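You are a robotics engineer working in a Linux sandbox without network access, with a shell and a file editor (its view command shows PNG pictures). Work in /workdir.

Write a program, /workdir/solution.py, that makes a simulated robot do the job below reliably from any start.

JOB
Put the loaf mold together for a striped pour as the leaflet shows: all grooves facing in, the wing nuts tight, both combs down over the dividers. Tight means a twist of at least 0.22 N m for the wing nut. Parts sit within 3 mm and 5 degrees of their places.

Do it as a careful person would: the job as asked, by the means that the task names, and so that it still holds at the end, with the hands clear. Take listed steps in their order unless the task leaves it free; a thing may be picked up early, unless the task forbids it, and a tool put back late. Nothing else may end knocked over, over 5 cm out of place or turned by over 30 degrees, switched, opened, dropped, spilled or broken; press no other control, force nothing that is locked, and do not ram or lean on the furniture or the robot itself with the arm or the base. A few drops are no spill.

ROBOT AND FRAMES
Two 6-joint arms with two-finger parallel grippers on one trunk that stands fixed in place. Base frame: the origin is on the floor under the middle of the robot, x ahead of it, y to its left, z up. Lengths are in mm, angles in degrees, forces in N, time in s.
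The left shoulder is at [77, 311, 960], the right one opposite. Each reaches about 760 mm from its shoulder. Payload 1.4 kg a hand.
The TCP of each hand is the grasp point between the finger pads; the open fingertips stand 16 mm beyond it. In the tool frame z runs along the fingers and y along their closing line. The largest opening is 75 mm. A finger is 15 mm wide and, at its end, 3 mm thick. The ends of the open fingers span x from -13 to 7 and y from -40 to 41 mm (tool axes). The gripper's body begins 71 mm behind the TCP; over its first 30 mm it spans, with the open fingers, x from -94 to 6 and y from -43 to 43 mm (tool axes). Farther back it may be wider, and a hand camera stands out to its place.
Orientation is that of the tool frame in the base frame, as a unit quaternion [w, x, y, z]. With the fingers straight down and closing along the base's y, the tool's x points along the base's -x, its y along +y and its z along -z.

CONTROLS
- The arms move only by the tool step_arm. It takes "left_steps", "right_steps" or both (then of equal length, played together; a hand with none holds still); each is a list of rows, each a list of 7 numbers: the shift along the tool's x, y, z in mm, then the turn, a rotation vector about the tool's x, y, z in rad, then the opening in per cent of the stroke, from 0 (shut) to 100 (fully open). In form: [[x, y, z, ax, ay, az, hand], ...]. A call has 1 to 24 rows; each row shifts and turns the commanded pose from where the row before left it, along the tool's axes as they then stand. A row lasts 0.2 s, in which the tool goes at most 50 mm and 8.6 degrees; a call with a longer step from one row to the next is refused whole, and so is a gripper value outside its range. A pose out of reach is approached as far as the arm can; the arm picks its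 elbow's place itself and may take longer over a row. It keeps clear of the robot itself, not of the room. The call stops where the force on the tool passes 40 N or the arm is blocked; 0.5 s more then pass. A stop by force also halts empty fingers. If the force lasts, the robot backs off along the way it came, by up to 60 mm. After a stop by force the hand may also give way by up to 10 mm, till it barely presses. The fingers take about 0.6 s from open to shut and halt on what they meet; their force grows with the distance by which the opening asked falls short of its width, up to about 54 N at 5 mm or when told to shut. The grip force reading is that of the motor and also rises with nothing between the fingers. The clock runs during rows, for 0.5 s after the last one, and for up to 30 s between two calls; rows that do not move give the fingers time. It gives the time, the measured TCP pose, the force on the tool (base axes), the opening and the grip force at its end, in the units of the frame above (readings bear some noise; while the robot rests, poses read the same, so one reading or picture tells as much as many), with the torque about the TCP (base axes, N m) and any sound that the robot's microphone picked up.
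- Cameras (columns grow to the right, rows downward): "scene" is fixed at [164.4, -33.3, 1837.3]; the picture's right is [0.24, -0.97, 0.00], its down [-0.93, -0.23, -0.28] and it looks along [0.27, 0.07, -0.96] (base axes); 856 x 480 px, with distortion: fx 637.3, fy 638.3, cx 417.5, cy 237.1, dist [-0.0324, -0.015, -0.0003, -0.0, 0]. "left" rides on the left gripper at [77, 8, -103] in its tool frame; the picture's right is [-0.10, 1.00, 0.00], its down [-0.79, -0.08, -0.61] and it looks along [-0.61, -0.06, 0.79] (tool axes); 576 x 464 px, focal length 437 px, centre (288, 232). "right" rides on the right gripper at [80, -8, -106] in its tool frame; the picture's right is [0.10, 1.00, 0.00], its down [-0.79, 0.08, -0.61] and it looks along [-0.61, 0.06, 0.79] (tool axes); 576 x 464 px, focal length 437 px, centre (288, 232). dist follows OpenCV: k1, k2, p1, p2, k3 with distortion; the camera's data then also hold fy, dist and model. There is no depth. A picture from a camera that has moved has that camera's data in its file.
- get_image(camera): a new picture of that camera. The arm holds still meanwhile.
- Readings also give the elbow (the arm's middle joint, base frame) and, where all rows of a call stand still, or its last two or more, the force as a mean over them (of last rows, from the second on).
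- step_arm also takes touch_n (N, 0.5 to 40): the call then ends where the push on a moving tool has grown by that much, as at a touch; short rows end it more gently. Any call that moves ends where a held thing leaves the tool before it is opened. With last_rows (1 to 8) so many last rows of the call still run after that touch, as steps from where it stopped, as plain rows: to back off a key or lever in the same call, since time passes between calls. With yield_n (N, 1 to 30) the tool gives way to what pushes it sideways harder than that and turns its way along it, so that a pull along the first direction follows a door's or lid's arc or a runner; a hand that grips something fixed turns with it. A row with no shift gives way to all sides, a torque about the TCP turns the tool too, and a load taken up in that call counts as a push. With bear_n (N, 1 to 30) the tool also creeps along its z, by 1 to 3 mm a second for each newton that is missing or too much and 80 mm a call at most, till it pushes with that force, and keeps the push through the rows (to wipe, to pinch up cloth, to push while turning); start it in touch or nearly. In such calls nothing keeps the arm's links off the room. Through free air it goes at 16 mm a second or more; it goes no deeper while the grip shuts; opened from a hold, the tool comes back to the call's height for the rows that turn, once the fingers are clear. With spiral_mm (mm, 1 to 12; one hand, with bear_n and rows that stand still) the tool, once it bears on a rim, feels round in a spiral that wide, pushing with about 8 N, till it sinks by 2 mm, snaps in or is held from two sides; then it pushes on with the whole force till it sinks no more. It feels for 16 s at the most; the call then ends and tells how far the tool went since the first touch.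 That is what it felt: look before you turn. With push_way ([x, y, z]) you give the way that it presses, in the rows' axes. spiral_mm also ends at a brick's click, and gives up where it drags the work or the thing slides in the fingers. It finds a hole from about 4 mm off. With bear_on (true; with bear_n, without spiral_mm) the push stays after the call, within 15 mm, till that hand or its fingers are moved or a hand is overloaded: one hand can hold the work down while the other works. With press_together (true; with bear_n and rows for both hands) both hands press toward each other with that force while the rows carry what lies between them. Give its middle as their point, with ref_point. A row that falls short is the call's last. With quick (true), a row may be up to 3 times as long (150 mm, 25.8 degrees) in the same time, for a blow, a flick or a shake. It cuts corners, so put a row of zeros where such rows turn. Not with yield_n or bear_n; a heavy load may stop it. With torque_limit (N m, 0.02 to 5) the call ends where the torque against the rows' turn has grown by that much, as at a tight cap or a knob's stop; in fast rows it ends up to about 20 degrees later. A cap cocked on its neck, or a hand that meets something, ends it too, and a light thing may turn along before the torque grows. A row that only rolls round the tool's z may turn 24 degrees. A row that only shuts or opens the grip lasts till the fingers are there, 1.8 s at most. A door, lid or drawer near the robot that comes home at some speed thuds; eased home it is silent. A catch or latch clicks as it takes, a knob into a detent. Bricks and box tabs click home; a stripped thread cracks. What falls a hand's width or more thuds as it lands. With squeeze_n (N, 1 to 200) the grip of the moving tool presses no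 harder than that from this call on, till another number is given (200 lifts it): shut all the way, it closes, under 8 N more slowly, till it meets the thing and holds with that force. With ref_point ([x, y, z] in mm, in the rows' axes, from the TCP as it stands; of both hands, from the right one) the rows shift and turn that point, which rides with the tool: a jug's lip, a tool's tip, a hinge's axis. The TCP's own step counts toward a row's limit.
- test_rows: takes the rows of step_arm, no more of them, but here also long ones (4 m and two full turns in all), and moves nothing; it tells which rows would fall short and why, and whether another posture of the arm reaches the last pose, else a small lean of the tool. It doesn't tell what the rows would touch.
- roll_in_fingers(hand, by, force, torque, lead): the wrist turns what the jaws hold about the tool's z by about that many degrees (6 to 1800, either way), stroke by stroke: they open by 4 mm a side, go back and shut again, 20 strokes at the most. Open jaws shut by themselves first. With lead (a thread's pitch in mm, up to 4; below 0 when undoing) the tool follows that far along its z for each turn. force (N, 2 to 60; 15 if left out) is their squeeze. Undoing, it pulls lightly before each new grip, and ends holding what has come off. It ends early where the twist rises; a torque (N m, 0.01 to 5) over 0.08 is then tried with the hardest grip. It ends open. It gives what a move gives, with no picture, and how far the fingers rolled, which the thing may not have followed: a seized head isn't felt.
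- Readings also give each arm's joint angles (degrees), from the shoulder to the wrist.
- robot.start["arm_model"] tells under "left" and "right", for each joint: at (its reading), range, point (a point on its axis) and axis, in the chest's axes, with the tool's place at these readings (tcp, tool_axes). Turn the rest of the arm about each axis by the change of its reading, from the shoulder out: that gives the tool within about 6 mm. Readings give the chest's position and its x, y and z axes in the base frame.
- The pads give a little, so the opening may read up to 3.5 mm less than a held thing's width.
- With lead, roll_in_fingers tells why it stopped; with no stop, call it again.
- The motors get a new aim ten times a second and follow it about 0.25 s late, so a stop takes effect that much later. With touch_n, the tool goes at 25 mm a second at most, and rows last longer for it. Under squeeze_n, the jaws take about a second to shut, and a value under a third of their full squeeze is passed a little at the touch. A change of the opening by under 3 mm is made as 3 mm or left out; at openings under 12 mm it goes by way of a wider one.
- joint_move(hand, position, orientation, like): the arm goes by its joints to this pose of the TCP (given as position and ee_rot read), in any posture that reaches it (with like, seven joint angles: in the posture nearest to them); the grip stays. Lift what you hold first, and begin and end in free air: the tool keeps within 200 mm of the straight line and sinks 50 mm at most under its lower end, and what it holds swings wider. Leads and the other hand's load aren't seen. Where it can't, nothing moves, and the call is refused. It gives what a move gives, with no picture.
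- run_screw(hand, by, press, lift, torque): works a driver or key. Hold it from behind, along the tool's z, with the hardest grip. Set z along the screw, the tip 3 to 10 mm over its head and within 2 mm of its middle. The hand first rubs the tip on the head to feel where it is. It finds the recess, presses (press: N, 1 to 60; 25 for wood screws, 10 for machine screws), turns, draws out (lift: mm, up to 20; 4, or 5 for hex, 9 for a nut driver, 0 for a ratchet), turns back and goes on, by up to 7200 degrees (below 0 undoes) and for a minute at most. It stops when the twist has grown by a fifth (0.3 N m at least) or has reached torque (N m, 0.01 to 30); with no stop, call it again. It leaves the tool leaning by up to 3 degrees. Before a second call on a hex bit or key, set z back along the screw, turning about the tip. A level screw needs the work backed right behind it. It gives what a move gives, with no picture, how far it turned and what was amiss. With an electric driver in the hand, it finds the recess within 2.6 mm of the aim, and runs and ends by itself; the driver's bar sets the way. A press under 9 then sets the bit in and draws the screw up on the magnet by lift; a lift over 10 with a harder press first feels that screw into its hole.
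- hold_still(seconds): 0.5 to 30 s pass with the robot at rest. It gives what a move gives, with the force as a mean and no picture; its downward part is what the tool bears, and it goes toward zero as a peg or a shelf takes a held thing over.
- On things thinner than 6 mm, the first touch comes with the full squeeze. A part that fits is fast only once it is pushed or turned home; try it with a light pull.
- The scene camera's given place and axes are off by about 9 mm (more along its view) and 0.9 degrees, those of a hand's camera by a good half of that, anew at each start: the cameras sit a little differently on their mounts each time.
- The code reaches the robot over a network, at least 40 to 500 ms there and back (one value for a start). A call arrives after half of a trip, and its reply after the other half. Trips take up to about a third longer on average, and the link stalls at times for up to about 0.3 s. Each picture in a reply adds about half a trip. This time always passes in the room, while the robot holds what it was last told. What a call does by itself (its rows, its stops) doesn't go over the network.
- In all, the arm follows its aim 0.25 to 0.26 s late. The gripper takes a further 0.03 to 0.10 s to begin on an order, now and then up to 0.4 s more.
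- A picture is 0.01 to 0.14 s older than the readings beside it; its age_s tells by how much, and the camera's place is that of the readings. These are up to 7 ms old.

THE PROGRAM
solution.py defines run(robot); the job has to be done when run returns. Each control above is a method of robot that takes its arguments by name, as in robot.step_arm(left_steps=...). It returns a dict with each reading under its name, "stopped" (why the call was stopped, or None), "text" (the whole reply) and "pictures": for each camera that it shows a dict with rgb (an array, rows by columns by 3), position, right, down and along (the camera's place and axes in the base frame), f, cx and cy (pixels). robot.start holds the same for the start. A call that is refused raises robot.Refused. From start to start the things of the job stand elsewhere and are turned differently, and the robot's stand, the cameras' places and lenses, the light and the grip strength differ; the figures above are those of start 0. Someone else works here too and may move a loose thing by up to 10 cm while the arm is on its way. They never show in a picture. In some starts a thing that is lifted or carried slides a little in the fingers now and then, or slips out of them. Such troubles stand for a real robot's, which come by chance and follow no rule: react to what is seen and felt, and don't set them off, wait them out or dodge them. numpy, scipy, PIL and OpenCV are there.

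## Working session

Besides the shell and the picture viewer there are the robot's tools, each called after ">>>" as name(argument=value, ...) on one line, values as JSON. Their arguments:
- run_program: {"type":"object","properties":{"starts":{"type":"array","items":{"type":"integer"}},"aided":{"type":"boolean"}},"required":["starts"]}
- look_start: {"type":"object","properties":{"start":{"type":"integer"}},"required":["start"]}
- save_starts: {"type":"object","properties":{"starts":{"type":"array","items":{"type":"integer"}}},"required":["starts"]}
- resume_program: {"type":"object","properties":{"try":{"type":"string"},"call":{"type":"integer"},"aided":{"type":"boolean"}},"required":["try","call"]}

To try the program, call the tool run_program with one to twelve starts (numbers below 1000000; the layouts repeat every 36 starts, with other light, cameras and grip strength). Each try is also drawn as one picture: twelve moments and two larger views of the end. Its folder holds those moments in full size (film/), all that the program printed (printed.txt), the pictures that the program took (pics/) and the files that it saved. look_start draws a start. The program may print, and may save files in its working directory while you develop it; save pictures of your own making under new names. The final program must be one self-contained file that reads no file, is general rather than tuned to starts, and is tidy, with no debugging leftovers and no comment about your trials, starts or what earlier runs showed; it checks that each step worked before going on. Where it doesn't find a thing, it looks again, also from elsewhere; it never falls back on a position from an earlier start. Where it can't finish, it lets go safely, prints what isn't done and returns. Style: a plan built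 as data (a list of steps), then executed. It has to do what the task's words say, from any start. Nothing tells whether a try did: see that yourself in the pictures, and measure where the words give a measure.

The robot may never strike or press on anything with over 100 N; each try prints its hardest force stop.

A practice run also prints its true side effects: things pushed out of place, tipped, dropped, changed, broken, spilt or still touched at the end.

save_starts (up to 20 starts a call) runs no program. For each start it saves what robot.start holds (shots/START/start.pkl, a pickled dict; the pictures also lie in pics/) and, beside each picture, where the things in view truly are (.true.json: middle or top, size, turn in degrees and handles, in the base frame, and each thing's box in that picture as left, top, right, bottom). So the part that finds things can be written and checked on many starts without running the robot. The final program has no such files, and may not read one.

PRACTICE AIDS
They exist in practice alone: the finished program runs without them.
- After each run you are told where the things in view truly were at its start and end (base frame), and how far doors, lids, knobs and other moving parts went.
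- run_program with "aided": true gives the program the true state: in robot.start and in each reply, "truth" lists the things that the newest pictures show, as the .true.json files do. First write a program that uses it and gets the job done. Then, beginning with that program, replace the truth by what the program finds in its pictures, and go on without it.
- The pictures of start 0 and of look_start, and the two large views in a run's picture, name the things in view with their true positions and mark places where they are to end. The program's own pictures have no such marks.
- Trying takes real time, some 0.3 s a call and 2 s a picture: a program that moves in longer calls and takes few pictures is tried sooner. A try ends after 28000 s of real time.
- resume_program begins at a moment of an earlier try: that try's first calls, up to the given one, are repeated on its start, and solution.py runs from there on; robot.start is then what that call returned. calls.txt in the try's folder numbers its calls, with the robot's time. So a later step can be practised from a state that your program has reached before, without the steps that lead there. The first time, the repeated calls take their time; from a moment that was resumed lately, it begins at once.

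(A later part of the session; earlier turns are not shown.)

```bash
cd /workdir; diff /tmp/src_run35/j_nuts.py src/j_nuts.py; cat src/i_fitting.py
```

```text
57a58,72
>     def stays_on(self, arm, goal):
>         """Push the held nut to either side. True if the camera shows that the stud keeps it in its place."""
>         nut, start, offsets = arm.held, arm.T, []
>         way = unit(start[:3, 1] * [1, 1, 0])
>         for side in BOTH:
>             self.slide(arm, shifted(start, 6 * side * way - 2.5 * Z), 4.0, free=False)
>             self.check_grip(arm)
>             self.belief.loosen(nut, nut.play(0.5, 6))
>             if not self.look_at_work(arm, False):
>                 return False
>             offsets.append((nut.T - goal())[:3, 3])
>         middle = np.mean(offsets, 0)
>         note('   shaken', round((offsets[1] - offsets[0]) @ way, 2), middle, feel(self, arm))
>         return abs((offsets[1] - offsets[0]) @ way) < 1.5 and np.linalg.norm(middle[:2]) < 3.5 and middle[2] < 1
> 
59c74
<         """Set the nut on the stud until it is seen to have centred itself on the thread."""
---
>         """Set the nut on the stud and stir it until the thread has taken it."""
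67c82
<         for attempt in range(4):
---
>         for attempt in range(3):
69,83c84,89
<             self.lower(arm, shifted(goal(), -3 * Z), 2.0, free=False)
<             if attempt:
<                 self.stir(arm, shifted(goal(), -3 * Z), 1.5 + 0.5 * attempt)
<             self.belief.loosen(nut, nut.play(0.5, 8))
<             self.look_at_work(arm)
<             note('   pressed', dT(self.base.T @ move.pose, nut.T), feel(self, arm))
<             off = (inv(goal()) @ nut.T)[:3, 3]
<             if math.hypot(np.linalg.norm(off[:2]) / 1.3, max(0, off[2] + 0.4) / 0.7) < 1:
<                 yaw = heading(nut.T[:3, 0])
<                 self.let_go(arm, nut.T, self.base, spread(1, 1))
<                 self.on_stud(nut, seat, yaw, -0.7, spread([0.15, 0.15, 0.6], [0.3, 0.3, 10]))
<                 if not self.look_at_work(arm, True, nut):
<                     raise Lost(nut)
<                 note('   started', dT(move.pose, nut.local))
<                 return
---
>             for radius in (0, 3 + 0.5 * attempt, 4.5 + 0.5 * attempt):
>                 self.lower(arm, shifted(goal(), -3 * Z), 2.0, free=False)
>                 if radius:
>                     self.stir(arm, shifted(goal(), -3 * Z), radius)
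>                 if self.stays_on(arm, goal):
>                     return self.leave_on(arm, seat)
85a92,100
>     def leave_on(self, arm, seat):
>         nut, yaw = arm.held, heading(arm.held.T[:3, 0])
>         self.let_go(arm, nut.T, self.base, spread(1, 1))
>         self.on_stud(nut, seat, yaw, -0.7, spread([0.15, 0.15, 0.6], [0.3, 0.3, 10]))
>         self.belief.loosen(self.base, self.base.play(0.7, 0.3))
>         if not self.look_at_work(arm, True, nut):
>             raise Lost(nut)
>         note('   started', nut.local[:3, 3] - seat.place)
> 
109c124
<             seen = self.expect(arm, self.base, nut)
---
>             self.expect(arm, self.base, nut)
114c129
<                 note('   wings', nut in seen, round(mm, 1), 'skew', round(skew), 'height', round(nut.local[2, 3] - STUD_TOP, 2), 'roll', round(roll), 'gap', arm.gap)
---
>                 note('   wings', round(mm, 1), 'skew', round(skew), 'height', round(nut.local[2, 3] - STUD_TOP, 2), 'roll', round(roll), 'gap', arm.gap)


# ---------------------------------------------------------------- fitting the parts

def ends(shape, share=0.85):
    return np.array([share * shape.bounds[0, 0] * X, share * shape.bounds[1, 0] * X])


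class Fitter(Hands):
    """Puts parts into their seats."""

    def goal(self, seat, pose):
        """Where a part has to come down, given how the parts that guide it truly stand."""
        guides = self.seated(seat.guide)
        if guides:
            def offset(point, guide):
                return (apply(guide.local @ inv(guide.nominal), point) - point) * [1, 1, 0]

            points = apply(pose, ends(SHAPES[seat.kind])) * [1, 1, 0] + WALL_TOP * Z
            a, b = (offset(p, min(guides, key=lambda guide: np.linalg.norm(guide.nominal[:3, 3] - p))) for p in points)
            shift, length = (a + b) / 2, pose[:3, 0]
            if seat.kind == 'comb':
                shift += length * (np.mean([offset(points.mean(0), divider) for divider in self.seated('divider')], 0) - shift) @ length
            pose = shifted(pose @ frame(rot(Z * ((b - a) @ pose[:3, 1]) / np.linalg.norm(points[1] - points[0]))), shift)
        return self.base.T @ pose

    def misfit(self, thing, goal):
        """The largest sideways miss of a part's lower ends, and their heights above the goal."""
        points = ends(thing.shape)
        d = apply(inv(goal) @ thing.T, points) - points
        return float(np.linalg.norm(d[:, :2], axis=1).max()), d[:, 2]

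    def look_at_work(self, arm, both=True, thing=None):
        """Look at the part and the base. True if the part was seen."""
        self.belief.loosen(self.base, self.base.play(0.15, 0.05))
        eyes, thing = (self.other(arm), arm) if both and self.watched else (arm,), thing or arm.held
        return any([thing in self.expect(eye, self.base, thing) for eye in eyes])

    def line_up(self, arm, goal, height, tolerance):
        """Hold the part just above its goal and correct what the cameras show to be off."""
        for attempt in range(4):
            self.lower(arm, shifted(goal(), height * Z), 6.0)
            self.look_at_work(arm, attempt == 0)
            miss, heights = self.misfit(arm.held, goal())
            note('   line up', dT(goal(), arm.held.T), round(miss, 2))
            if miss < tolerance and abs(heights.mean() - height) < 2:
                break

    def stir(self, arm, T, radius, sink=0.0):
        """Lead the held part round T in a widening spiral, and back."""
        hand = T @ inv(arm.held.local)
        offsets = [radius * (k + 5) / 25 * level(50 * k) - sink * k / 20 * Z for k in range(21)] + [-sink * Z]
        waypoints = [arm.tool.solve(shifted(hand, d)) for d in offsets]
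        if min(map(slack, waypoints)) < 0:
            raise Trouble('a seat is out of reach')
        self.go({arm: waypoints}, free=False)
        self.check_grip(arm)

    def engage(self, arm, goal, height, above=3.0):
        """Get the part's lower edge past this height."""
        for attempt in range(6):
            self.line_up(arm, goal, height + above, 0.6)
            self.lower(arm, shifted(goal(), (height - 5) * Z), 2.0, free=False)
            for radius in (2.5 + 0.4 * attempt, 4.0 + 0.6 * attempt, None):
                self.look_at_work(arm, False)
                heights = self.misfit(arm.held, goal())[1]
                note('   engage', dT(goal(), arm.held.T), heights - height, feel(self, arm))
                if heights.max() < height - 2.0:
                    return
                if radius:
                    self.stir(arm, shifted(goal(), (height - 4) * Z), radius, 2.0)
            self.belief.loosen(arm.held, arm.held.play(0.5, 1))
        raise Trouble(f'a {arm.held.kind} does not go in')

    def bring(self, move, seat, goal):
        """Hold the part over its seat, with the other hand's camera watching."""
        arm, thing = move.arm, move.thing
        self.carry(arm, shifted(goal, (seat.entry + 15) * Z), [goal])
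        keep_clear = [grown(arm.boxes(arm.tool.solve(goal @ move.grip.local), move.grip.opening), 18)]
        points = apply(shifted(goal, seat.entry * Z), ends(thing.shape))
        self.watched = self.watch(self.other(arm), [thing, *(self.seated(seat.guide) or [self.base])], points, keep_clear)
        self.belief.loosen(self.base, self.base.play(0.5, 0.2))
        mold = [self.base, *self.seated('wall'), *self.seated('plate')]
        seen = [part for eye in ((self.other(arm), arm) if self.watched else (arm,)) for part in self.expect(eye, self.base, thing, also=mold)]
        if not any(part in seen for part in mold):
            raise Lost(self.base)

    def insert(self, move, seat):
        arm = move.arm
        note('INSERT', seat.name)

        def goal():
            return self.goal(seat, move.pose)

        self.bring(move, seat, goal())
        self.engage(arm, goal, seat.entry)
        self.sink(arm, goal)
        self.leave_in(arm, seat, move.pose)

    def leave_in(self, arm, seat, pose):
        thing = arm.held
        self.centre(arm, lambda: self.base.T @ pose @ frame(None, 0.5 * Y * (seat.kind == 'wall')))
        self.let_go(arm, thing.T, None, np.eye(6))
        self.settle_in(thing, seat, pose)
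        self.look_at_work(arm, True, thing)
        note('   seated', dT(thing.nominal, thing.local))

    def settle_in(self, thing, seat, pose):
        """The part rests in this seat, somewhere within its play."""
        off = np.clip((inv(self.base.T @ pose) @ thing.T)[:2, 3], -2, 2)
        self.belief.put(thing, pose @ frame(None, [*(0.7 * off), 0]), self.base, spread([0.8, 0.8, 0.5], [0.5, 0.3, 0.5]))
        thing.seat, thing.nominal = seat, pose

    def sink(self, arm, goal):
        """Push the engaged part down to its seat. Where it catches, lift it clear and ease it past."""
        depth = 2 + 25 * arm.tool.load
        for attempt in range(9):
            self.lower(arm, shifted(goal(), -depth * Z), 4.0, free=False, touch_n=7 + attempt)
            self.look_at_work(arm, attempt > 0)
            heights = self.misfit(arm.held, goal())[1]
            note('   sunk', dT(goal(), arm.held.T), heights, feel(self, arm))
            if heights.mean() < 2.0 + 0.1 * attempt:
                return
            if heights.max() > 6:
                self.belief.loosen(arm.held, arm.held.play(1, 3))
                self.look_at_work(arm, False)
                self.engage(arm, goal, self.misfit(arm.held, goal())[1].max(), 6.0)
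            else:
                depth += 4
                self.stir(arm, shifted(goal(), -3 * Z), 2.5 + 0.6 * attempt, 3.0)
        raise Trouble(f'a {arm.held.kind} does not go down')

    def centre(self, arm, goal):
        """Shift the part on its seat to the middle of its play."""
        push = np.zeros(3)
        for _ in range(4):
            off = (arm.held.middle - apply(goal(), arm.held.shape.middle)) * [1, 1, 0]
            note('   centre', off)
            if np.linalg.norm(off) < 0.8:
                break
            push = 0.6 * push - 0.7 * off
            self.lower(arm, shifted(goal(), push - 0.5 * Z), 2.0, free=False)
            self.look_at_work(arm, False)
```

```bash
cd /workdir; cat src/h_hands.py
```

```text
# ---------------------------------------------------------------- handling

SQUEEZE = {'nut': 18, 'wings': 30, 'base': 20}
CLIP = np.array([[-13, -7, 0], [13, 7, 18]])


def flipped(kind, axis):
    return turned_about(np.eye(4), turn(axis, 180), SHAPES[kind].middle)


# The ways in which a part can fill the same box and yet differ.
FLIPS = {kind: [np.eye(4)] + [flipped(kind, axis) for axis in {'wall': (Z, X, Y), 'plate': (Z,), 'comb': (X,)}.get(kind, ())] for kind in SHAPES}


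def holds(gap, width):
    return gap > 6 if width == ASKEW_SPAN else abs(gap - width + 0.5) < min(4.0, 0.75 * width)


class Lost(Trouble):
    """A thing is not where it was believed to be."""

    def __init__(self, thing):
        super().__init__(f'lost sight of a {thing.kind}')
        self.thing = thing


class Hands(Cell):
    """Reaching, watching, taking and putting down."""

    def mark_clips(self):
        """The clips that hold plates and dividers upright stay behind when these are taken."""
        for thing in self.loose('plate') + self.loose('divider'):
            bounds = thing.shape.bounds
            if thing.T[2, 2] > 0.98 and thing.T[2, 3] < TABLE + 16 and not thing.drawn:
                clips = placed(np.array([CLIP + bounds * Y + 0.7 * end * X for end in bounds[:, 0]]), thing.T)
                if all(np.linalg.norm(clips[:, :3].mean(0) - other[:, :3].mean(0)) > 8 for other in self.fixtures):
                    self.fixtures.append(clips)

    def rise(self, arm, height, step=12.0, up=Z):
        """Go straight up by this much, or as far as the arm can."""
        lift = next(h for h in [*np.arange(height, 0, -10), 0] if not h or slack(arm.tool.solve(shifted(arm.T, h * up))) > 2)
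        if lift:
            self.slide(arm, shifted(arm.T, lift * up), step)

    def park(self, arm):
        self.travel(arm, arm.tool.solve(frame(TOOL_DOWN, [270, -340 * SIDE[arm.hand], 1030])))

    def reach(self, arm, T, opening=None, onward=(), without=()):
        """Travel to a true pose. The other arm makes way if it is near that pose or those that follow."""
        goals = [arm.tool.solve(pose) for pose in (T, *onward)]
        if min(map(slack, goals)) < 0:
            raise Trouble('a place is out of reach')
        other = self.other(arm)
        if not other.held and min(separation(arm.boxes(q, opening), other.boxes()) for q in goals) < 42:
            self.park(other)
        try:
            self.travel(arm, goals[0], opening, without)
        except NoWay:
            if other.held:
                raise
            self.park(other)
            self.travel(arm, goals[0], opening, without)

    def expect(self, arm, *things, also=()):
        """Look, and follow these things if they have shifted a little. Gives those that were seen, of the others `also`."""
        view = self.view = self.picture(arm)
        matches = self.regard(view)
        for thing in things:
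            for mm, degrees in ((3, 3), (3, 15) if thing.held and thing.kind == 'nut' else (9, 10)):
                if thing in matches and not matches[thing].good:
                    matches[thing] = self.follow(view, thing, thing.play(mm, degrees))
        return [thing for thing in (*things, *also) if thing in matches and matches[thing].good]

    def follow(self, view, thing, S):
        """Fit a thing that may have moved by S; the belief changes only if it fits well."""
        before, solids = self.belief.P.copy(), self.solids(thing)
        self.belief.loosen(thing, S)
        found, take = self.belief.measure(view, thing, solids, Trace(view, thing.shape, thing.T, solids))
        found.good = found.support > 0.65 and found.surprise < 25 and found.seen > (15 if thing.kind == 'nut' else 35)
        note('   follow', thing.kind, round(found.support, 2), found.good and dT(thing.T, found.T))
        if found.good:
            take()
            thing.misses = 0
        else:
            self.belief.P = before
        return found

    def count_sighting(self, view, thing):
        """A view from a new place also votes on whether a loose part's ends are there, and on which way its grooves
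        and notches face. True if the part turns out to face another way than was believed."""
        thing.sightings, thing.misses = thing.sightings + 1, 0
        flips, solids, eye = FLIPS[thing.kind], self.solids(thing), view.T[:3, 3]
        traces = [Trace(view, thing.shape, thing.T @ flip, solids, 3.0) for flip in flips]
        if thing.parent or not all(trace.count for trace in traces) or any(np.linalg.norm(eye - other) < 20 for other in thing.eyes):
            return False
        thing.eyes.append(eye)
        for trace in traces:
            trace.probe(4)
        scores = [trace.weight * (trace.support() - 0.5) for trace in traces]
        reach = thing.shape.bounds[1, 0] - (5 if thing.kind == 'nut' else 1.5)
        thing.ends = thing.ends + [scores[0] @ (side * traces[0].points[:, 0] > reach) for side in BOTH]
        telling = [np.max([cdist(trace.uv, other.uv).min(1) for other in traces], 0) > 2.5 for trace in traces]
        thing.votes = thing.votes + np.array([score @ mask for score, mask in zip(scores, telling)])
        best = int(thing.votes.argmax())
        note('   votes', thing.kind, thing.votes - thing.votes[0], thing.ends)
        self.belief.reframe(thing, flips[best])
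        thing.votes, thing.ends = thing.votes[best ^ np.arange(len(flips))], thing.ends[::int(round(flips[best][0, 0]))]
        return best > 0

    def viewpoints(self, arm, point, count, keep_clear=(), distance=(150, 330), rise=(15, 75)):
        """Joint readings at which the arm's camera looks at a point."""
        space = Space(arm, np.vstack([self.space(arm).obstacles, *keep_clear]))
        home, mount, found = heading(shoulder(arm.hand) - point), inv(arm.camera.local), []
        for _ in range(count * 60):
            up = math.radians(self.rng.uniform(*rise))
            way = level(home + self.rng.normal(0, 60)) * math.cos(up) + Z * math.sin(up)
            R = axes_zy(-way, X) @ turn(Z, self.rng.uniform(0, 360)) @ turn(X, -self.rng.uniform(3, 14))
            q = arm.tool.solve(frame(R, point + way * self.rng.uniform(*distance)) @ mount)
            if slack(q) > 5 and space.room(q, STROKE, None, 26) > 25:
                found.append(q)
                if len(found) == count:
                    break
        if space.room(arm.q, STROKE, None, 26) > 20:
            found.append(arm.q)
        return found

    def watch(self, arm, things, points, keep_clear=()):
        """Bring a free hand's camera to where it best tells how these things stand at these points."""
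        others = [(gripper_shape(self.other(arm).gap), self.other(arm).T)]
        fingers, prior = gripper_shape(STROKE), np.linalg.inv(spread(2, 2))

        def doubt(q):
            T = arm.tool.place(q)
            arm.lens.camera, total = Thing('camera', T @ arm.camera.local), 0.0
            for thing in things:
                solids = others + [(fingers, T)] + [(t.shape, t.T) for t in self.things if t is not thing and t.parent]
                trace = Trace(arm.lens, thing.shape, thing.T, solids, 10.0)
                H = prior.copy()
                if trace.count:
                    weight = trace.weight / (1 + 0.16 * np.bincount(trace.edge, trace.weight))[trace.edge]
                    H += (trace.J.T * weight) @ trace.J
                for p in apply(inv(thing.T), points):
                    A = adjoint(frame(None, -p))[:3]
                    total += np.trace(A @ np.linalg.solve(H, A.T))
            return total * (0.7 if q is arm.q else 1 + np.abs(q - arm.q).sum() / 1500)

        choice = [q for distance in ((150, 320), (320, 480)) for q in self.viewpoints(arm, np.mean(points, 0), 18, keep_clear, distance)]
        for q in sorted(choice, key=doubt)[:6]:
            try:
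                if q is not arm.q:
                    self.travel(arm, q, STROKE)
                return True
            except NoWay:
                continue
        return False

    def shut(self, arm, kind):
        if kind == 'nut':
            self.send({arm: [(arm.aim, 0.0)] * 8}, squeeze_n=6)
        self.send({arm: [(arm.aim, 0.0)] * 6}, squeeze_n=SQUEEZE.get(kind, 200))

    def attach(self, arm, thing, grip):
        """The pads have centred the part between them and, unless they hold a nut's wings, squared it."""
        local = inv(arm.T) @ thing.T
        if grip.width not in (WING_SPAN, ASKEW_SPAN):
            across = local[:3, np.abs(grip.local[:3, 1]).argmax()]
            local = turned_about(local, onto(across * np.sign(across[1]), Y), NUT_PAD)
        local = shifted(local, -apply(local, apply(grip.local, NUT_PAD))[1] * Y)
        self.belief.put(thing, local, arm.tool, spread(0.1, 0.1))
        self.belief.loosen(thing, thing.play(1.5, 15 if grip.width == ASKEW_SPAN else 4 if thing.kind == 'nut' else 2))
        arm.held, arm.grip, arm.tries, thing.seat = thing, grip, 0, None
        arm.tool.load = KILOGRAMS[thing.kind]

    def detach(self, arm, T, parent, S):
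        thing, arm.held, arm.tool.load = arm.held, None, 0.0
        self.belief.put(thing, T if parent is None else inv(parent.T) @ T, parent, S)

    def check_grip(self, arm):
        if not holds(arm.gap, arm.grip.width) or arm.squeeze < 3:
            thing = arm.held
            self.detach(arm, thing.T, None, spread(20, 30))
            raise Lost(thing)

    def ground(self, thing):
        """A nut is too small for a picture to tell its distance; the floor under it does."""
        if thing.kind == 'nut' and not thing.parent:
            self.belief.ground(thing, self.floor(thing.middle[None, :2])[0])

    def recognise(self, arm, thing):
        """The first close look at a part that is about to be taken. True if it shows the part."""
        if not self.expect(arm, thing):
            return False
        if self.count_sighting(self.view, thing):
            raise Trouble(f'a {thing.kind} faces the other way')
        self.ground(thing)
        return True

    def come_in(self, arm, thing, grip):
        """Bring the open fingers to a part, looking on the way."""
        note('TAKE', thing.kind, arm.hand, thing.middle, 'lean', round(math.degrees(math.acos(-grip.at(thing.T)[2, 2]))), grip.way, grip.width)
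        start = next((back for back in (75, 55) if self.space(arm, alone=True).fits(grip.at(thing.T, back), grip.opening, 15)), LIFT)
        self.reach(arm, grip.at(thing.T, start), grip.opening, [grip.at(thing.T)])
        if thing.held:
            self.check_grip(self.other(arm))
        nut, seen = thing.kind == 'nut', self.recognise(arm, thing)
        stops = [25 if nut else LIFT, 18 if grip.opening < grip.width + 8 else 8, 8, 8, -2.5 if grip.width == WING_SPAN and not upright(thing.T) else 0]
        for back in stops:
            if apart(arm.T, grip.at(thing.T, back))[0] < (1.5 if nut else 3):
                continue
            if thing.misses or (not seen and back < 25):
                self.slide(arm, grip.at(thing.T, start))
                raise Lost(thing)
            if self.slide(arm, grip.at(thing.T, back), 6.0, free=back > 0, touch_n=7) and apart(arm.T, grip.at(thing.T, max(back, 0)))[0] > 3:
                note('   blocked', back, dT(grip.at(thing.T), arm.T), feel(self, arm))
                self.slide(arm, grip.at(thing.T, start))
                raise Trouble(f'the hand is blocked at a {thing.kind}')
            if back > 0 and seen:
                self.expect(arm, thing)
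            elif back > 0:
                seen = self.recognise(arm, thing)
        note('   at grip', dT(grip.at(thing.T), arm.T))

    def grasp(self, arm, thing, grip):
        thing.failures += 1
        self.come_in(arm, thing, grip)
        self.shut(arm, thing.kind)
        note('   shut', feel(self, arm))
        if not holds(arm.gap, grip.width):
            self.fingers(arm, grip.opening)
            self.belief.loosen(thing, thing.play(3, 10))
            self.slide(arm, shifted(arm.T, -LIFT * thing.T[:3, :3] @ grip.way))
            raise Trouble(f'missed the grip on a {thing.kind}')
        self.attach(arm, thing, grip)
        thing.failures -= 1

    def take(self, move):
        arm, thing = move.arm, move.thing
        height, up = (45, -thing.T[:3, :3] @ move.grip.way) if thing.kind == 'nut' else (55, Z)
        self.grasp(arm, thing, move.grip)
        self.rise(arm, height, 8.0, up)
        note('   lifted', feel(self, arm))
        self.check_grip(arm)
        self.expect(arm, thing)
        note('   in hand', dT(inv(move.grip.local), thing.local))

    def carry(self, arm, T, onward=()):
        """Bring the held part to T and see how it now sits in the hand."""
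        thing = arm.held
        try:
            self.reach(arm, T @ inv(thing.local), None, [pose @ inv(thing.local) for pose in onward])
        finally:
            self.check_grip(arm)
        self.belief.loosen(thing, thing.play(0.7, 1))
        self.expect(arm, thing)

    def lower(self, arm, T, step=8.0, **options):
        """Move the held part straight to T. A watching hand that turns out to be in the way leaves."""
        stopped = self.slide(arm, T @ inv(arm.held.local), step, **options)
        self.check_grip(arm)
        if 'meet the other arm' in self.reply['text'] and not self.other(arm).held:
            self.watched = False
            self.park(self.other(arm))
        return stopped

    def let_go(self, arm, T, parent, S):
        self.detach(arm, T, parent, S)
        self.go({arm: [arm.q]}, free=False)
        self.fingers(arm, arm.grip.opening, squeeze_n=200)
        self.rise(arm, 55)

    def put_down(self, move):
        arm, thing = move.arm, move.thing
        note('PUT', thing.kind, move.rest[:3, 3])
        self.carry(arm, shifted(move.pose, LIFT * Z), [move.pose])
        self.lower(arm, shifted(move.pose, 5 * Z))
        self.slide(arm, shifted(move.pose, -(0.7 if thing.kind == 'nut' else 2.0) * Z) @ inv(thing.local), 2.0, free=False)
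        note('   down', dT(move.pose, thing.T), feel(self, arm))
        self.leave(arm, move.rest, move.pose)

    def leave(self, arm, rest, pose):
        """Let go of a part that was to come down at `pose`, and see that it has come to rest."""
        thing = arm.held
        self.let_go(arm, shifted(rest, (thing.T - pose)[:3, 3] * [1, 1, 0]), None, spread(0.5, 0.5))
        self.belief.loosen(thing, thing.play(3, 10) if thing.kind == 'nut' else thing.play(1.5, 2))
        if not self.expect(arm, thing):
            raise Lost(thing)
        self.ground(thing)

    def shift(self, move):
        """Take a part and set it down where that was planned, if the hold turns out to suit."""
        self.take(move)
        onward = Planner(self, move.thing).set_down(move.arm.taken, move.rest)
        return self.put_down(onward) if onward else self.set_aside(move.arm)

    def set_aside(self, arm):
        """Put down what the arm holds at a free place."""
        move = Planner(self, arm.held).anywhere(arm.taken) or Planner(self, arm.held, 0.6).anywhere(arm.taken)
        if move is None:
            raise Trouble(f'no place to put a {arm.held.kind} down')
        self.put_down(move)

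    def empty_hands(self, but=None):
        for arm in self.arms.values():
            if arm.held and arm.held.kind != but:
                self.set_aside(arm)

    def draw(self, move):
        """Slide a standing part along without lifting it out of its clips."""
        arm, thing = move.arm, move.thing
        note('DRAW', thing.kind, thing.middle, move.rest[:3, 3])
        stroke, thing.drawn = (move.rest - thing.T)[:3, 3], True
        self.grasp(arm, thing, move.grip)
        start = thing.T
        self.lower(arm, shifted(start, stroke + 1.5 * Z), 6.0, free=False)
        self.lower(arm, shifted(start, stroke - 2 * Z), 2.0, free=False)
        self.leave(arm, move.rest, move.pose)

    def hand_over(self, move):
        """Hold the part out, have the other hand take it by its top, and draw back."""
        taker, giver, thing = move.arm, self.other(move.arm), move.thing
        note('HAND OVER', thing.kind, move.pose[:3, 3])
        self.carry(giver, move.pose)
        self.grasp(taker, thing, move.grip)
        giver.held, giver.tool.load = None, 0.0
        self.go({arm: [arm.q] for arm in (giver, taker)}, free=False)
        self.fingers(giver, giver.grip.opening)
        self.slide(giver, shifted(giver.T, -LIFT * thing.T[:3, :3] @ giver.grip.way), 8.0)
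        self.check_grip(taker)
        self.belief.loosen(thing, thing.play(2, 3))
        self.expect(taker, thing)
        note('   in hand', dT(inv(move.grip.local), thing.local))
        self.park(giver)

    def sweep(self, move):
        """Slide a part along with the fingertips."""
        arm, thing = move.arm, move.thing
        note('SWEEP', thing.kind, thing.middle, move.rest[:3, 3])
        thing.failures += 1
        stroke = (move.pose - move.grip.at(thing.T))[:3, 3]
        self.come_in(arm, thing, move.grip)
        self.slide(arm, shifted(move.grip.at(thing.T), stroke), 5.0, free=False, touch_n=12)
        note('   swept', dT(move.pose, arm.T), feel(self, arm))
        self.slide(arm, shifted(arm.T, -8 * unit(stroke) + 3 * Z), 4.0)
        self.rise(arm, 55)
        self.fingers(arm, STROKE if self.space(arm).room(arm.q, STROKE) > 12 else SWEEP_OPENING)
        self.belief.put(thing, move.rest, None, spread(1, 1))
        self.belief.loosen(thing, thing.play(5, 15 if thing.kind == 'nut' else 4))
        if not self.expect(arm, thing):
            raise Lost(thing)
        self.ground(thing)
```

```bash
cd /workdir; cat src/z_job.py; cat src/d_belief.py
```

```text
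# ---------------------------------------------------------------- the job

ATTEMPTS = 10
TOLERANCE = 3.0


class Job(Surveyor):
    """The steps of the plan, and getting back on track when one of them goes wrong."""

    def first_of(self, *options):
        """Of (plans, action) pairs, carry out the first that has a plan, with its best one. False if none has."""
        for plans, action in options:
            move = cheapest(plans)
            if move:
                action(move)
                return True
        return False

    def ways_to_free(self, planners):
        return ((planner.sweep() for planner in planners), self.sweep), ((self.make_room(planner.thing) for planner in planners), self.draw)

    def stand_nuts(self, hemmed_in_too):
        """Stand up the nuts, clear of where the mold is going to be."""
        self.site = self.choose_site()[0]
        self.empty_hands()
        for _ in range(16):
            planners = [Planner(self, nut) for nut in self.loose('nut') if not upright(nut.T) and nut.failures < 4]
            if not self.first_of(*[(map(Planner.clear, [planner]), self.shift) for planner in planners],
                                 *self.ways_to_free(planners if hemmed_in_too else [])):
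                break
        self.site = None

    def fit(self, seat):
        """Get a part into this seat, by as many moves as it takes."""
        for _ in range(12):
            self.empty_hands(None if self.occupant(seat) else seat.kind)
            if self.occupant(seat):
                return self.true_up(self.occupant(seat))
            holder = next((arm for arm in self.arms.values() if arm.held), None)
            if holder:
                self.pass_along(holder, seat)
            else:
                self.pick_for(seat)
        raise Trouble(f'no {seat.kind} can be brought to its place')

    def pick_for(self, seat):
        """Take a part that can go to the seat, or else bring one to where it can be taken better."""
        planners = [Planner(self, thing) for thing in self.loose(seat.kind)]
        stands, slab = seat.kind != 'divider', seat.kind != 'nut'
        if not self.first_of(((planner.direct(seat) for planner in planners), self.take),
                             ((planner.regrip(seat) for planner in planners if stands), self.shift),
                             ((planner.take_to_pass_on(seat) for planner in planners if slab), self.take),
                             ((planner.fetch() for planner in planners if stands), self.shift),
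                             *self.ways_to_free(planners)):
            raise Trouble(f'no {seat.kind} can be taken hold of')

    def make_room(self, thing):
        """A move that draws back the nearest of the tall parts beside this one."""
        spot = placed(np.zeros((1, 2, 3)), frame(None, thing.middle))
        gaps = {other: separation(spot, placed(other.shape.hull, other.T), 150) for kind in ('divider', 'plate', 'wall', 'comb')
                for other in self.loose(kind) if other is not thing and upright(other.T) and not other.drawn}
        return next(filter(None, (Planner(self, other).draw_back(thing.middle) for other in sorted(gaps, key=gaps.get) if gaps[other] < 150)), None)

    def pass_along(self, arm, seat):
        """Bring the held part to the seat, or to the other hand, or back to the table."""
        thing = arm.held
        planner, take = Planner(self, thing), arm.taken
        tired = thing.kind == 'nut' and arm.tries >= 2
        move = not tired and planner.into_seat(arm, take.grip, seat)
        arm.tries += 1
        thing.failures += arm.tries > 1
        if move:
            return (self.start_nut if thing.kind == 'nut' else self.insert)(move, seat)
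        move = thing.kind != 'divider' and take.grip.on_top and planner.regrip(seat, [take])
        if move:
            return self.put_down(move)
        move = thing.kind != 'nut' and planner.pass_on(take, seat)
        return self.hand_over(move) if move else self.set_aside(arm)

    def error(self, thing):
        """By how many millimetres a fitted part is off its place."""
        return float(np.linalg.norm(apply(thing.local, thing.shape.middle) - apply(thing.nominal, thing.shape.middle)))

    def true_up(self, thing):
        """Take a fitted part again and centre it, if it sits near the end of what is allowed."""
        for _ in range(0 if thing.kind == 'nut' else 2):
            move = self.error(thing) > 0.75 * TOLERANCE and cheapest(Planner(self, thing).takes)
            if move:
                seat, pose, self.watched = thing.seat, thing.nominal, False
                self.grasp(move.arm, thing, move.grip)
                self.leave_in(move.arm, seat, pose)

    def fasten(self, seat):
        self.fit(seat)
        self.tighten(seat)

    def check(self):
        """Look at the finished mold from several sides."""
        parts = [thing for thing in self.things if thing.seat and thing.kind != 'nut']
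        for thing in parts:
            self.belief.loosen(thing, spread(0.7, 0.3))
        for arm in list(self.arms.values()) * 2:
            self.park(self.other(arm))
            self.examine(apply(self.base.T, MOLD[0, 1] * (CUBE * [1, 1, 0] + Z)), arms=[arm], distance=(250, 380), rise=(45, 88))
        note('ERRORS', {t.seat.name: round(self.error(t), 1) for t in parts})
        for seat in SEATS:
            thing = self.occupant(seat)
            if thing is None or thing.misses > 2:
                raise Trouble(f'{seat.name} is not seen in its place')
            if seat.kind != 'nut' and self.error(thing) > TOLERANCE:
                if seat.kind != 'wall':
                    self.true_up(thing)
                raise Trouble(f'{seat.name} is off its place')

    def withdraw(self):
        for arm in self.arms.values():
            self.back_off(arm)
        for arm in self.arms.values():
            self.park(arm)

    def back_off(self, arm):
        """Get the hand, and what it holds, out into free air."""
        self.go({arm: [arm.q]}, free=False)
        if not arm.held and arm.opening < arm.gap + 3:
            self.fingers(arm, min(STROKE, arm.gap + 14), squeeze_n=200)
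        for _ in range(4):
            if self.space(arm).room(arm.q, arm.gap, arm.load) > 12:
                break
            self.rise(arm, 30, 8.0)

    def recover(self, trouble):
        """Back off, and find again whatever is not where it was believed to be."""
        lost = [thing for thing in self.things if thing.misses >= 3 and (not thing.parent or thing.kind == 'nut' and not thing.held)]
        if isinstance(trouble, Lost) and trouble.thing in self.things and trouble.thing not in lost:
            lost.append(trouble.thing)
        if trouble is None and not lost:
            return
        note('RECOVER', trouble, [thing.kind for thing in lost])
        for arm in self.arms.values():
            self.back_off(arm)
            if arm.held:
                self.check_grip(arm)
        around = lost[0].middle if lost else None
        for thing in lost:
            if thing.kind == 'base':
                self.relocate_base()
            else:
                self.forget(thing)
        if self.surveyed:
            self.search(around=around)
            self.mark_clips()

    def relocate_base(self):
        """Find the base, with all that is on it, within a hand's width of where it was."""
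        base, start = self.base, self.base.T
        guesses = [shifted(start, (x, y, 0)) for x in range(-90, 91, 45) for y in range(-90, 91, 45)]
        for _ in range(5):
            arm = self.move_to_see(apply(start, base.shape.corners * [1.3, 1.6, 0]), distance=(380, 480), rise=(55, 88))
            view, fits = self.picture(arm), []
            for T in guesses:
                self.belief.put(base, T, None, first_doubt('base', T, 2.5))
                solids = self.solids(base)
                trace = Trace(view, base.shape, T, solids)
                if trace.seen > 30:
                    fits.append((T, self.belief.measure(view, base, solids, trace)[0]))
            fits = [fit for fit in fits if fit[1].support > 0.8 and fit[1].seen > 50]
            T, found = max(fits, key=lambda fit: fit[1].seen * (fit[1].support - 0.6), default=(start, None))
            self.belief.put(base, T, None, first_doubt('base', T, 15 if found else 0.3))
            if found:
                solids = self.solids(base)
                self.belief.measure(view, base, solids, Trace(view, base.shape, found.T, solids))[1]()
                return
        raise Lost(base)

    def attempt(self, action, *arguments):
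        """Carry out one step of the plan. Gives None, or the trouble that could not be overcome."""
        trouble = None
        for _ in range(ATTEMPTS):
            try:
                self.recover(trouble)
                return action(self, *arguments)
            except (Trouble, self.robot.Refused) as error:
                trouble = error
                note('TROUBLE', error)
        return trouble

    def give_up(self):
        for arm in self.arms.values():
            if arm.held and self.attempt(lambda job: arm.held and job.set_aside(arm)):
                self.fingers(arm, STROKE)
        self.attempt(Job.withdraw)


PLAN = [('find the parts', Job.survey),
        ('stand up the wing nuts', Job.stand_nuts, False),
        ('draw the base within reach', Job.place_base),
        ('stand up the remaining wing nuts', Job.stand_nuts, True),
        *[(f'fit {seat.name}', Job.fit, seat) for seat in WALL_SEATS + PLATE_SEATS],
        *[step for seat in NUT_SEATS for step in ((f'start {seat.name}', Job.fit, seat), (f'tighten {seat.name}', Job.fasten, seat))],
        *[(f'fit {seat.name}', Job.fit, seat) for seat in DIVIDER_SEATS + COMB_SEATS],
        ('check the mold', Job.check),
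        ('take the hands away', Job.withdraw)]


def run(robot):
    job = Job(robot)
    for index, (_, action, *arguments) in enumerate(PLAN):
        trouble = job.attempt(action, *arguments)
        if trouble:
            job.give_up()
            print(f'Stopped because {trouble}. Not done: ' + ', '.join(step[0] for step in PLAN[index:]))
            return
    print('The mold is together.')


# ---------------------------------------------------------------- what is believed about the world

class Thing:
    """A part, a board or a camera, placed in the world or on a parent."""

    size = 6

    def __init__(self, kind, local, parent=None):
        self.kind, self.shape, self.local, self.parent = kind, SHAPES.get(kind), local, parent
        self.sightings = self.misses = self.failures = self.votes = 0
        self.seat, self.nominal, self.ends, self.drawn, self.eyes = None, None, np.zeros(2), False, []

    @property
    def T(self):
        return self.local if self.parent is None else self.parent.T @ self.local

    @property
    def middle(self):
        return apply(self.T, self.shape.middle)

    @property
    def held(self):
        return isinstance(self.parent, Tool)

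    def nudge(self, x):
        self.local = self.local @ untwist(x)

    def play(self, mm, degrees):
        """Covariance of a slip between the pads, or of a shift on what the thing stands on."""
        if self.held:
            firm = 0.6 if self.kind == 'nut' else 0.08
            return spread(mm * np.array([1, firm, 1]), degrees * np.array([firm, 1, firm]), inv(self.local) @ frame(None, 5 * Z))
        if self.kind == 'nut' and self.T[2, 2] < 0.8:
            return spread(mm * np.array([1, 0.7, 1]), degrees * np.array([1.5, 1, 1.5]), frame(None, 5 * Z))
        return spread(mm * np.array([1, 1, 0.05]), degrees * np.array([0.05, 0.05, 1]), frame(self.T[:3, :3].T, self.shape.middle))


class Tool:
    """A hand's true frame: its joint readings, corrected by a model of the arm's errors."""

    size = 28
    OFFSET, PLAY, SAG, STAND, FINGERS = slice(0, 6), slice(6, 12), slice(12, 16), slice(16, 22), slice(22, 28)
    PLAY_SPREAD = 0.12
    SPREAD = np.concatenate([[1, 1.2, 1.2, 2, 2, 2.5], [PLAY_SPREAD] * 6, [0.04, 0.06, 0.3, 0.4],
                             [7, 5, 5], np.radians([0.3, 0.5, 0.3]), [1.5] * 3, np.radians([0.4] * 3)])

    def __init__(self, hand, q):
        self.hand, self.q, self.load, self.parent = hand, q, 0.0, None
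        self.errors = np.zeros(self.size)
        self.errors[self.SAG] = 0.05, 0.08, 0.4, 0.5
        self.nudge(0)

    def nudge(self, x):
        self.errors = self.errors + x
        self.stand = frame(None, shoulder(self.hand)) @ untwist(self.errors[self.STAND]) @ frame(None, -shoulder(self.hand))
        self.fingers = untwist(self.errors[self.FINGERS])
        self.T = self.place(self.q)

    def torques(self, q):
        """Rough gravity torques in N m on the second to the fifth joint."""
        a = np.radians(q)
        pitch, yaw = a[1] + a[2] + a[3] - math.pi, a[4] - math.pi / 2
        hand = 0.65 + 1.7 * self.load
        wrist = -(1.0 + 0.7 * self.load + hand * math.cos(yaw)) * math.sin(pitch) + 0.1
        elbow = wrist + (4.5 + 2.5 * self.load) * math.sin(a[1] + a[2] - FORE_BEND)
        return np.array([elbow + (7.6 + 2.6 * self.load) * math.sin(a[1]), elbow, wrist, -hand * math.sin(yaw) * math.cos(pitch)])

    def bend(self, q):
        bend = self.errors[self.OFFSET] + self.errors[self.PLAY]
        bend[1:5] += self.errors[self.SAG] * self.torques(q)
        return bend

    def bent(self, q):
        return q + self.bend(q + self.bend(q))

    def place(self, q):
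        """The true tool frame at these joint readings."""
        return self.stand @ forward(self.hand, self.bent(q)) @ self.fingers

    def solve(self, T):
        """The joint readings at which the tool truly stands at T, or None."""
        bent = inverse(self.hand, inv(self.stand) @ T @ inv(self.fingers))
        return None if bent is None else bent - self.bend(bent)

    def basis(self):
        """How the tool frame moves with each error."""
        bent = self.bent(self.q)
        T, points, axes = chain(self.hand, bent)
        joints = np.radians(np.vstack([(np.cross(axes, T[:3, 3] - points) @ T[:3, :3]).T, (axes @ T[:3, :3]).T]))
        stand = adjoint(inv(T) @ frame(None, shoulder(self.hand)))
        return np.hstack([joints, joints, joints[:, 1:5] * self.torques(bent), stand, np.eye(6)])


class Belief:
    """A Kalman filter over the arms' errors, the cameras' mounts and the poses of all things."""

    def __init__(self):
        self.nodes, self.P = [], np.zeros((0, 0))

    def slot(self, node):
        start = sum(n.size for n in self.nodes[:self.nodes.index(node)])
        return slice(start, start + node.size)

    def add(self, node, S):
        self.nodes.append(node)
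        self.P = np.pad(self.P, (0, node.size))
        self.loosen(node, S)
        return node

    def remove(self, node):
        slot = self.slot(node)
        self.P = np.delete(np.delete(self.P, slot, 0), slot, 1)
        self.nodes.remove(node)

    def loosen(self, node, S):
        slot = self.slot(node)
        self.P[slot, slot] += S

    def put(self, thing, local, parent, S):
        """Forget where a thing was; it now stands at `local` on `parent`."""
        slot = self.slot(thing)
        self.P[slot], self.P[:, slot] = 0, 0
        self.P[slot, slot] = S
        thing.local, thing.parent, thing.misses = local, parent, 0

    def reframe(self, thing, F):
        """The thing is turned by F within the same outline."""
        slot, A = self.slot(thing), adjoint(inv(F))
        self.P[slot] = A @ self.P[slot]
        self.P[:, slot] = self.P[:, slot] @ A.T
        thing.local = thing.local @ F

    def follow(self, tool, q):
        """Joints that have moved take up their play anew."""
        kept = np.exp(-np.abs(q - tool.q) / 1.5)
        start = self.slot(tool).start
        offset, play = start + np.arange(6), start + 6 + np.arange(6)
        self.P[play] *= kept[:, None]
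        self.P[:, play] *= kept
        self.P[play, play] += (1 - kept ** 2) * Tool.PLAY_SPREAD ** 2
        self.P[offset, offset] += (1 - kept) ** 4 * 0.02 ** 2
        tool.errors[Tool.PLAY] *= kept
        tool.q = q
        tool.nudge(0)

    def jacobian(self, node):
        C = np.zeros((6, len(self.P)))
        if isinstance(node, Tool):
            C[:, self.slot(node)] = node.basis()
            return C
        if node.parent is not None:
            C = adjoint(inv(node.local)) @ self.jacobian(node.parent)
        if node in self.nodes:
            C[:, self.slot(node)] = np.eye(6)
        return C

    def relative(self, node, anchor):
        """How a node's pose in the anchor's frame moves with the state."""
        return self.jacobian(node) - adjoint(inv(node.T) @ anchor.T) @ self.jacobian(anchor)

    def covariance(self, node, anchor):
        C = self.relative(node, anchor)
        return C @ self.P @ C.T

    def absorb(self, C, S, shift, information):
        """Take in a pose that was fitted under the covariance S of the function C of the state."""
        PC = self.P @ C.T
        x = PC @ np.linalg.solve(S, shift)
        self.P -= PC @ information @ np.linalg.solve(np.eye(len(S)) + S @ information, PC.T)
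        self.P = (self.P + self.P.T) / 2
        for node in self.nodes:
            node.nudge(x[self.slot(node)])

    def ground(self, thing, z):
        """Take in that a thing rests on a floor at this height, unless it plainly does not."""
        foot = thing.shape.lowest(-thing.T[2, :3])
        C = (thing.T[2, :3] @ adjoint(frame(None, -foot))[:3] @ self.jacobian(thing))[None]
        S, miss = C @ self.P @ C.T, z - apply(thing.T, foot)[2]
        if abs(miss) < 4 + math.sqrt(S[0, 0]):
            self.absorb(C, S, S[0] / (S[0] + 1) * miss, np.eye(1))

    def confine(self, thing, point, place, play):
        """A point of a thing cannot be farther to the side of a place on its parent than the play between them."""
        miss = (place - apply(thing.local, point)) * [1, 1, 0]
        excess = np.linalg.norm(miss) - play
        if excess > 0:
            C = (unit(miss) @ thing.local[:3, :3] @ adjoint(frame(None, -point))[:3] @ self.relative(thing, thing.parent))[None]
            self.absorb(C, C @ self.P @ C.T, [excess], np.zeros((1, 1)))

    def measure(self, view, thing, solids, trace):
        """Fit a thing in a view; gives the match and a function that takes it in."""
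        C = self.relative(thing, view.camera)
        floor = spread(0.3 * trace.scale, 0.05, frame(None, trace.points.mean(0)))
        S = C @ self.P @ C.T + floor
        found = Match(view, thing.shape, thing.T, S, solids, trace)
        return found, lambda: self.absorb(C, S, found.shift, found.information)
```

```bash
cd /workdir; sed -n 95,275p src/f_cell.py; cat exp/s_start.py; df -h . | tail -1
```

```text
    def other(self, arm):
        return self.arms[OTHER[arm.hand]]

    def all(self, kind):
        return [thing for thing in self.things if thing.kind == kind]

    @property
    def base(self):
        return self.all('base')[0]

    def seated(self, kind):
        return [thing for thing in self.all(kind) if thing.seat]

    def loose(self, kind):
        return [thing for thing in self.all(kind) if not thing.parent]

    def occupant(self, seat):
        return next((thing for thing in self.things if thing.seat is seat), None)

    def floor(self, xy):
        """The height of the table, a board, the base or a fitted wall under these places."""
        z = np.full(len(xy), TABLE + BOARD_THICK / 2 * (len(self.all('board')) < 2))
        for slab in self.all('board') + self.all('base') + self.seated('wall'):
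            x, y, height = slab.shape.hull[0, 1]
            z[(np.abs((xy - slab.T[:2, 3]) @ slab.T[:2, :2]) < [x, y]).all(1)] = TABLE + height + BASE_THICK * bool(slab.seat)
        return z

    def add(self, thing, S):
        self.things.append(thing)
        return self.belief.add(thing, S)

    def forget(self, thing):
        self.things.remove(thing)
        self.belief.remove(thing)

    def obstacles(self, without=()):
        rows = [placed(STAND, np.eye(4)), self.table.boxes(), self.leaflet, self.unseen, *self.fixtures]
        rows += [placed(t.shape.hull, t.T) for t in self.things if t not in without and not t.held]
        return np.vstack(rows)

    def swept(self):
        """The room that the base needs on its way to its site."""
        way = [] if self.site is None else stations(self.base.T, self.site, 30.0)
        return [placed(self.base.shape.hull + [[-8, -8, 0], [8, 8, 0]], T) for T in way]

    def space(self, arm, without=(), alone=False):
        """Free space for an arm; `alone` assumes that the other one has made way."""
        rows = self.obstacles(without)
        if not alone:
            rows = np.vstack([rows, grown(self.other(arm).boxes(), 8)])
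        return Space(arm, rows)

    def send(self, orders, **options):
        """Play lists of (commanded frame, opening in mm), one per arm. Gives the reason for a stop, or None."""
        count = max(len(rows) for rows in orders.values())
        for first in range(0, count, 24):
            steps, aims = {}, {arm: [arm.aim] for arm in orders}
            for arm, rows in orders.items():
                steps[arm.hand + '_steps'] = []
                for k in range(first, min(first + 24, count)):
                    T, opening = rows[min(k, len(rows) - 1)]
                    steps[arm.hand + '_steps'].append([*map(float, twist(inv(arm.aim) @ T)), float(np.clip(opening / STROKE * 100, 0, 100))])
                    arm.aim, arm.opening = T, opening
                    aims[arm].append(T)
            self.reply = self.robot.step_arm(**steps, **options)
            for arm in self.arms.values():
                self.belief.follow(arm.tool, read_joints(self.reply, arm.hand))
                arm.gap, arm.squeeze = self.reply[arm.hand + '_finger_gap'], self.reply[arm.hand + '_grasp_force']
            if self.reply['stopped']:
                for arm in orders:
                    arm.aim = aim_after(self.reply['stopped'], aims[arm], read_frame(self.reply, arm.hand))
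                return self.reply['stopped']
        return None

    def rows_through(self, arm, waypoints, speed, opening=None):
        """Rows along joint waypoints, leading each joint by its dead band and its droop. Also gives the last lead."""
        opening = arm.opening if opening is None else opening
        aim = inverse(arm.hand, arm.aim)
        lead = np.clip(aim - arm.q - arm.droop(arm.q), -arm.DEAD_BAND, arm.DEAD_BAND)
        rows, here = [], arm.q
        for q in waypoints:
            share = np.minimum(np.abs(q - here) / 0.12, 1)
            lead = lead + share * (np.sign(q - here) * arm.DEAD_BAND - lead)
            goal = q + lead + arm.droop(q)
            rows += [(T, opening) for T in joint_line(arm.hand, aim, goal, speed)]
            aim, here = goal, q
        return rows, lead

    def go(self, plans, speed=35.0, opening=None, free=True, **options):
        """Move arms through their joint waypoints. In `free` air, whatever they miss by corrects later aims."""
        made = {arm: self.rows_through(arm, waypoints, speed, opening) for arm, waypoints in plans.items()}
        stopped = self.send({arm: rows for arm, (rows, _) in made.items()}, **options)
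        for arm, (_, lead) in made.items():
            if free and not stopped:
                arm.aim = between(arm.aim, forward(arm.hand, arm.q + lead + arm.droop(arm.q)), 0.6)
        return stopped

    def line(self, arm, T, step=12.0):
        """Joint waypoints on the straight way to a true pose."""
        mm, degrees = apart(arm.T, T)
        n = max(1, math.ceil(max(mm / step, degrees / 6)))
        waypoints = [arm.tool.solve(between(arm.T, T, (k + 1) / n)) for k in range(n)]
        if min(slack(q) for q in waypoints) < 0:
            raise Trouble('a straight move leads out of reach')
        return waypoints

    def slide(self, arm, T, step=12.0, opening=None, free=True, **options):
        return self.go({arm: self.line(arm, T, step)}, 35.0, opening, free, **options)

    def travel(self, arm, goal, opening=None, without=()):
        """Go round everything to these joint readings."""
        gap = arm.gap if opening is None else max(arm.gap, opening)
        space, table = self.space(arm, without), self.table if arm.held else None
        route = next(filter(None, (space.route(arm.q, goal, gap, arm.load, *terms) for terms in ((table, 25), (table, 16), (None, 11)))), None)
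        if route is None:
            raise NoWay(f'no way for the {arm.hand} arm')
        stopped = self.go({arm: route}, 35.0, opening)
        if stopped:
            raise Trouble(f'the {arm.hand} arm stopped: {stopped}')

    def fingers(self, arm, opening, **options):
        return self.send({arm: [(arm.aim, opening)] * 4}, **options)

    def solids(self, but=None):
        solids = [(gripper_shape(arm.gap, None), arm.T) for arm in self.arms.values()]
        return solids + [(t.shape, t.T) for t in self.things if t is not but]

    def picture(self, arm):
        picture = self.robot.get_image(camera=arm.hand)['pictures'][arm.hand]
        if len(arm.casts) < 9:
            arm.casts.append(colour_cast(picture['rgb']))
        return View(picture, arm.camera, np.median(arm.casts, 0))

    def check_mount(self, arm, view):
        """The fingers in the picture tell where the camera truly sits."""
        fingers = Thing('fingers', np.eye(4), arm.tool)
        fingers.shape = gripper_shape(arm.gap)
        found, take = self.belief.measure(view, fingers, [], Trace(view, fingers.shape, fingers.T, []))
        if found.support > 0.6:
            take()

    def regard(self, view):
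        """Fit everything known that the view shows, the plainest first. Gives each thing's match."""
        solids = self.solids()
        traces = {t: Trace(view, t.shape, t.T, [s for s in solids if s[0] is not t.shape or np.abs(s[1] - t.T).max() > 0]) for t in self.things}
        shown = [t for t in self.things if traces[t].seen > 8]
        doubts = {t: traces[t].doubt(self.belief.covariance(t, view.camera)) for t in shown}
        matches = {}
        for thing in sorted(shown, key=lambda t: (doubts[t] + 2) / traces[t].seen):
            solids = self.solids(thing)
            trace = Trace(view, thing.shape, thing.T, solids)
            if trace.seen < 8 + 2 * min(10, trace.doubt(self.belief.covariance(thing, view.camera)) if trace.count else 0):
                continue
            found, take = self.belief.measure(view, thing, solids, trace)
            found.good = found.support > 0.55 and found.surprise < 40
            if found.good:
                take()
                thing.misses = 0
            elif found.seen > 25 and found.support < 0.4:
                thing.misses += 1
            matches[thing] = found
        self.keep_on_studs()
        return matches

    def keep_on_studs(self):
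        """The studs run through the holes in the fitted walls."""
        for wall in self.seated('wall'):
            for point in np.array([[x, 0, z] for x in (-STUD_X, STUD_X) for z in (0, WALL_HIGH)]):
                self.belief.confine(wall, point, apply(wall.nominal, point), HOLE_RADIUS - STUD_RADIUS)


def joint_line(hand, a, b, speed):
    """Tool frames between two sets of joint angles, spaced to suit a row."""
    n = 1
    while True:
        frames = [forward(hand, a + (b - a) * k / n) for k in range(n + 1)]
        worst = max(max(mm / speed, degrees / 8) for mm, degrees in map(apart, frames, frames[1:]))
        if worst <= 1:
            return frames[1:]
        n = max(n + 1, int(n * min(worst, 4)))
import glob,re,sys
tot={}
for f in sorted(glob.glob('runs/03[245]_*/notes.txt')):
    L=[l for l in open(f) if 'votes' not in l]
    out=[];cur=None
    for l in L:
        if ' START ' in l: cur=[l.split()[0],l.split()[-1],0,''];out.append(cur)
        elif cur is not None and 'pressed' in l: cur[2]+=1; cur[3]=re.search(r'pressed\s*\[([^\]]*)\]',l).group(1).split()[:3]
        elif cur is not None and ('started' in l or 'TROUBLE' in l): cur.append('ok' if 'started' in l else l.split('TROUBLE')[1].strip()[:14]); cur=None
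    print(f.split('/')[1][:3],f.split('/')[1][9:],' '.join(f"{c[1]}:{c[2]}" + ('' if c[-1]=='ok' else f"({c[0]}{c[-1]} {' '.join(c[3])})") for c in out))
/dev/vda        252G   31G   51G  38% /
```

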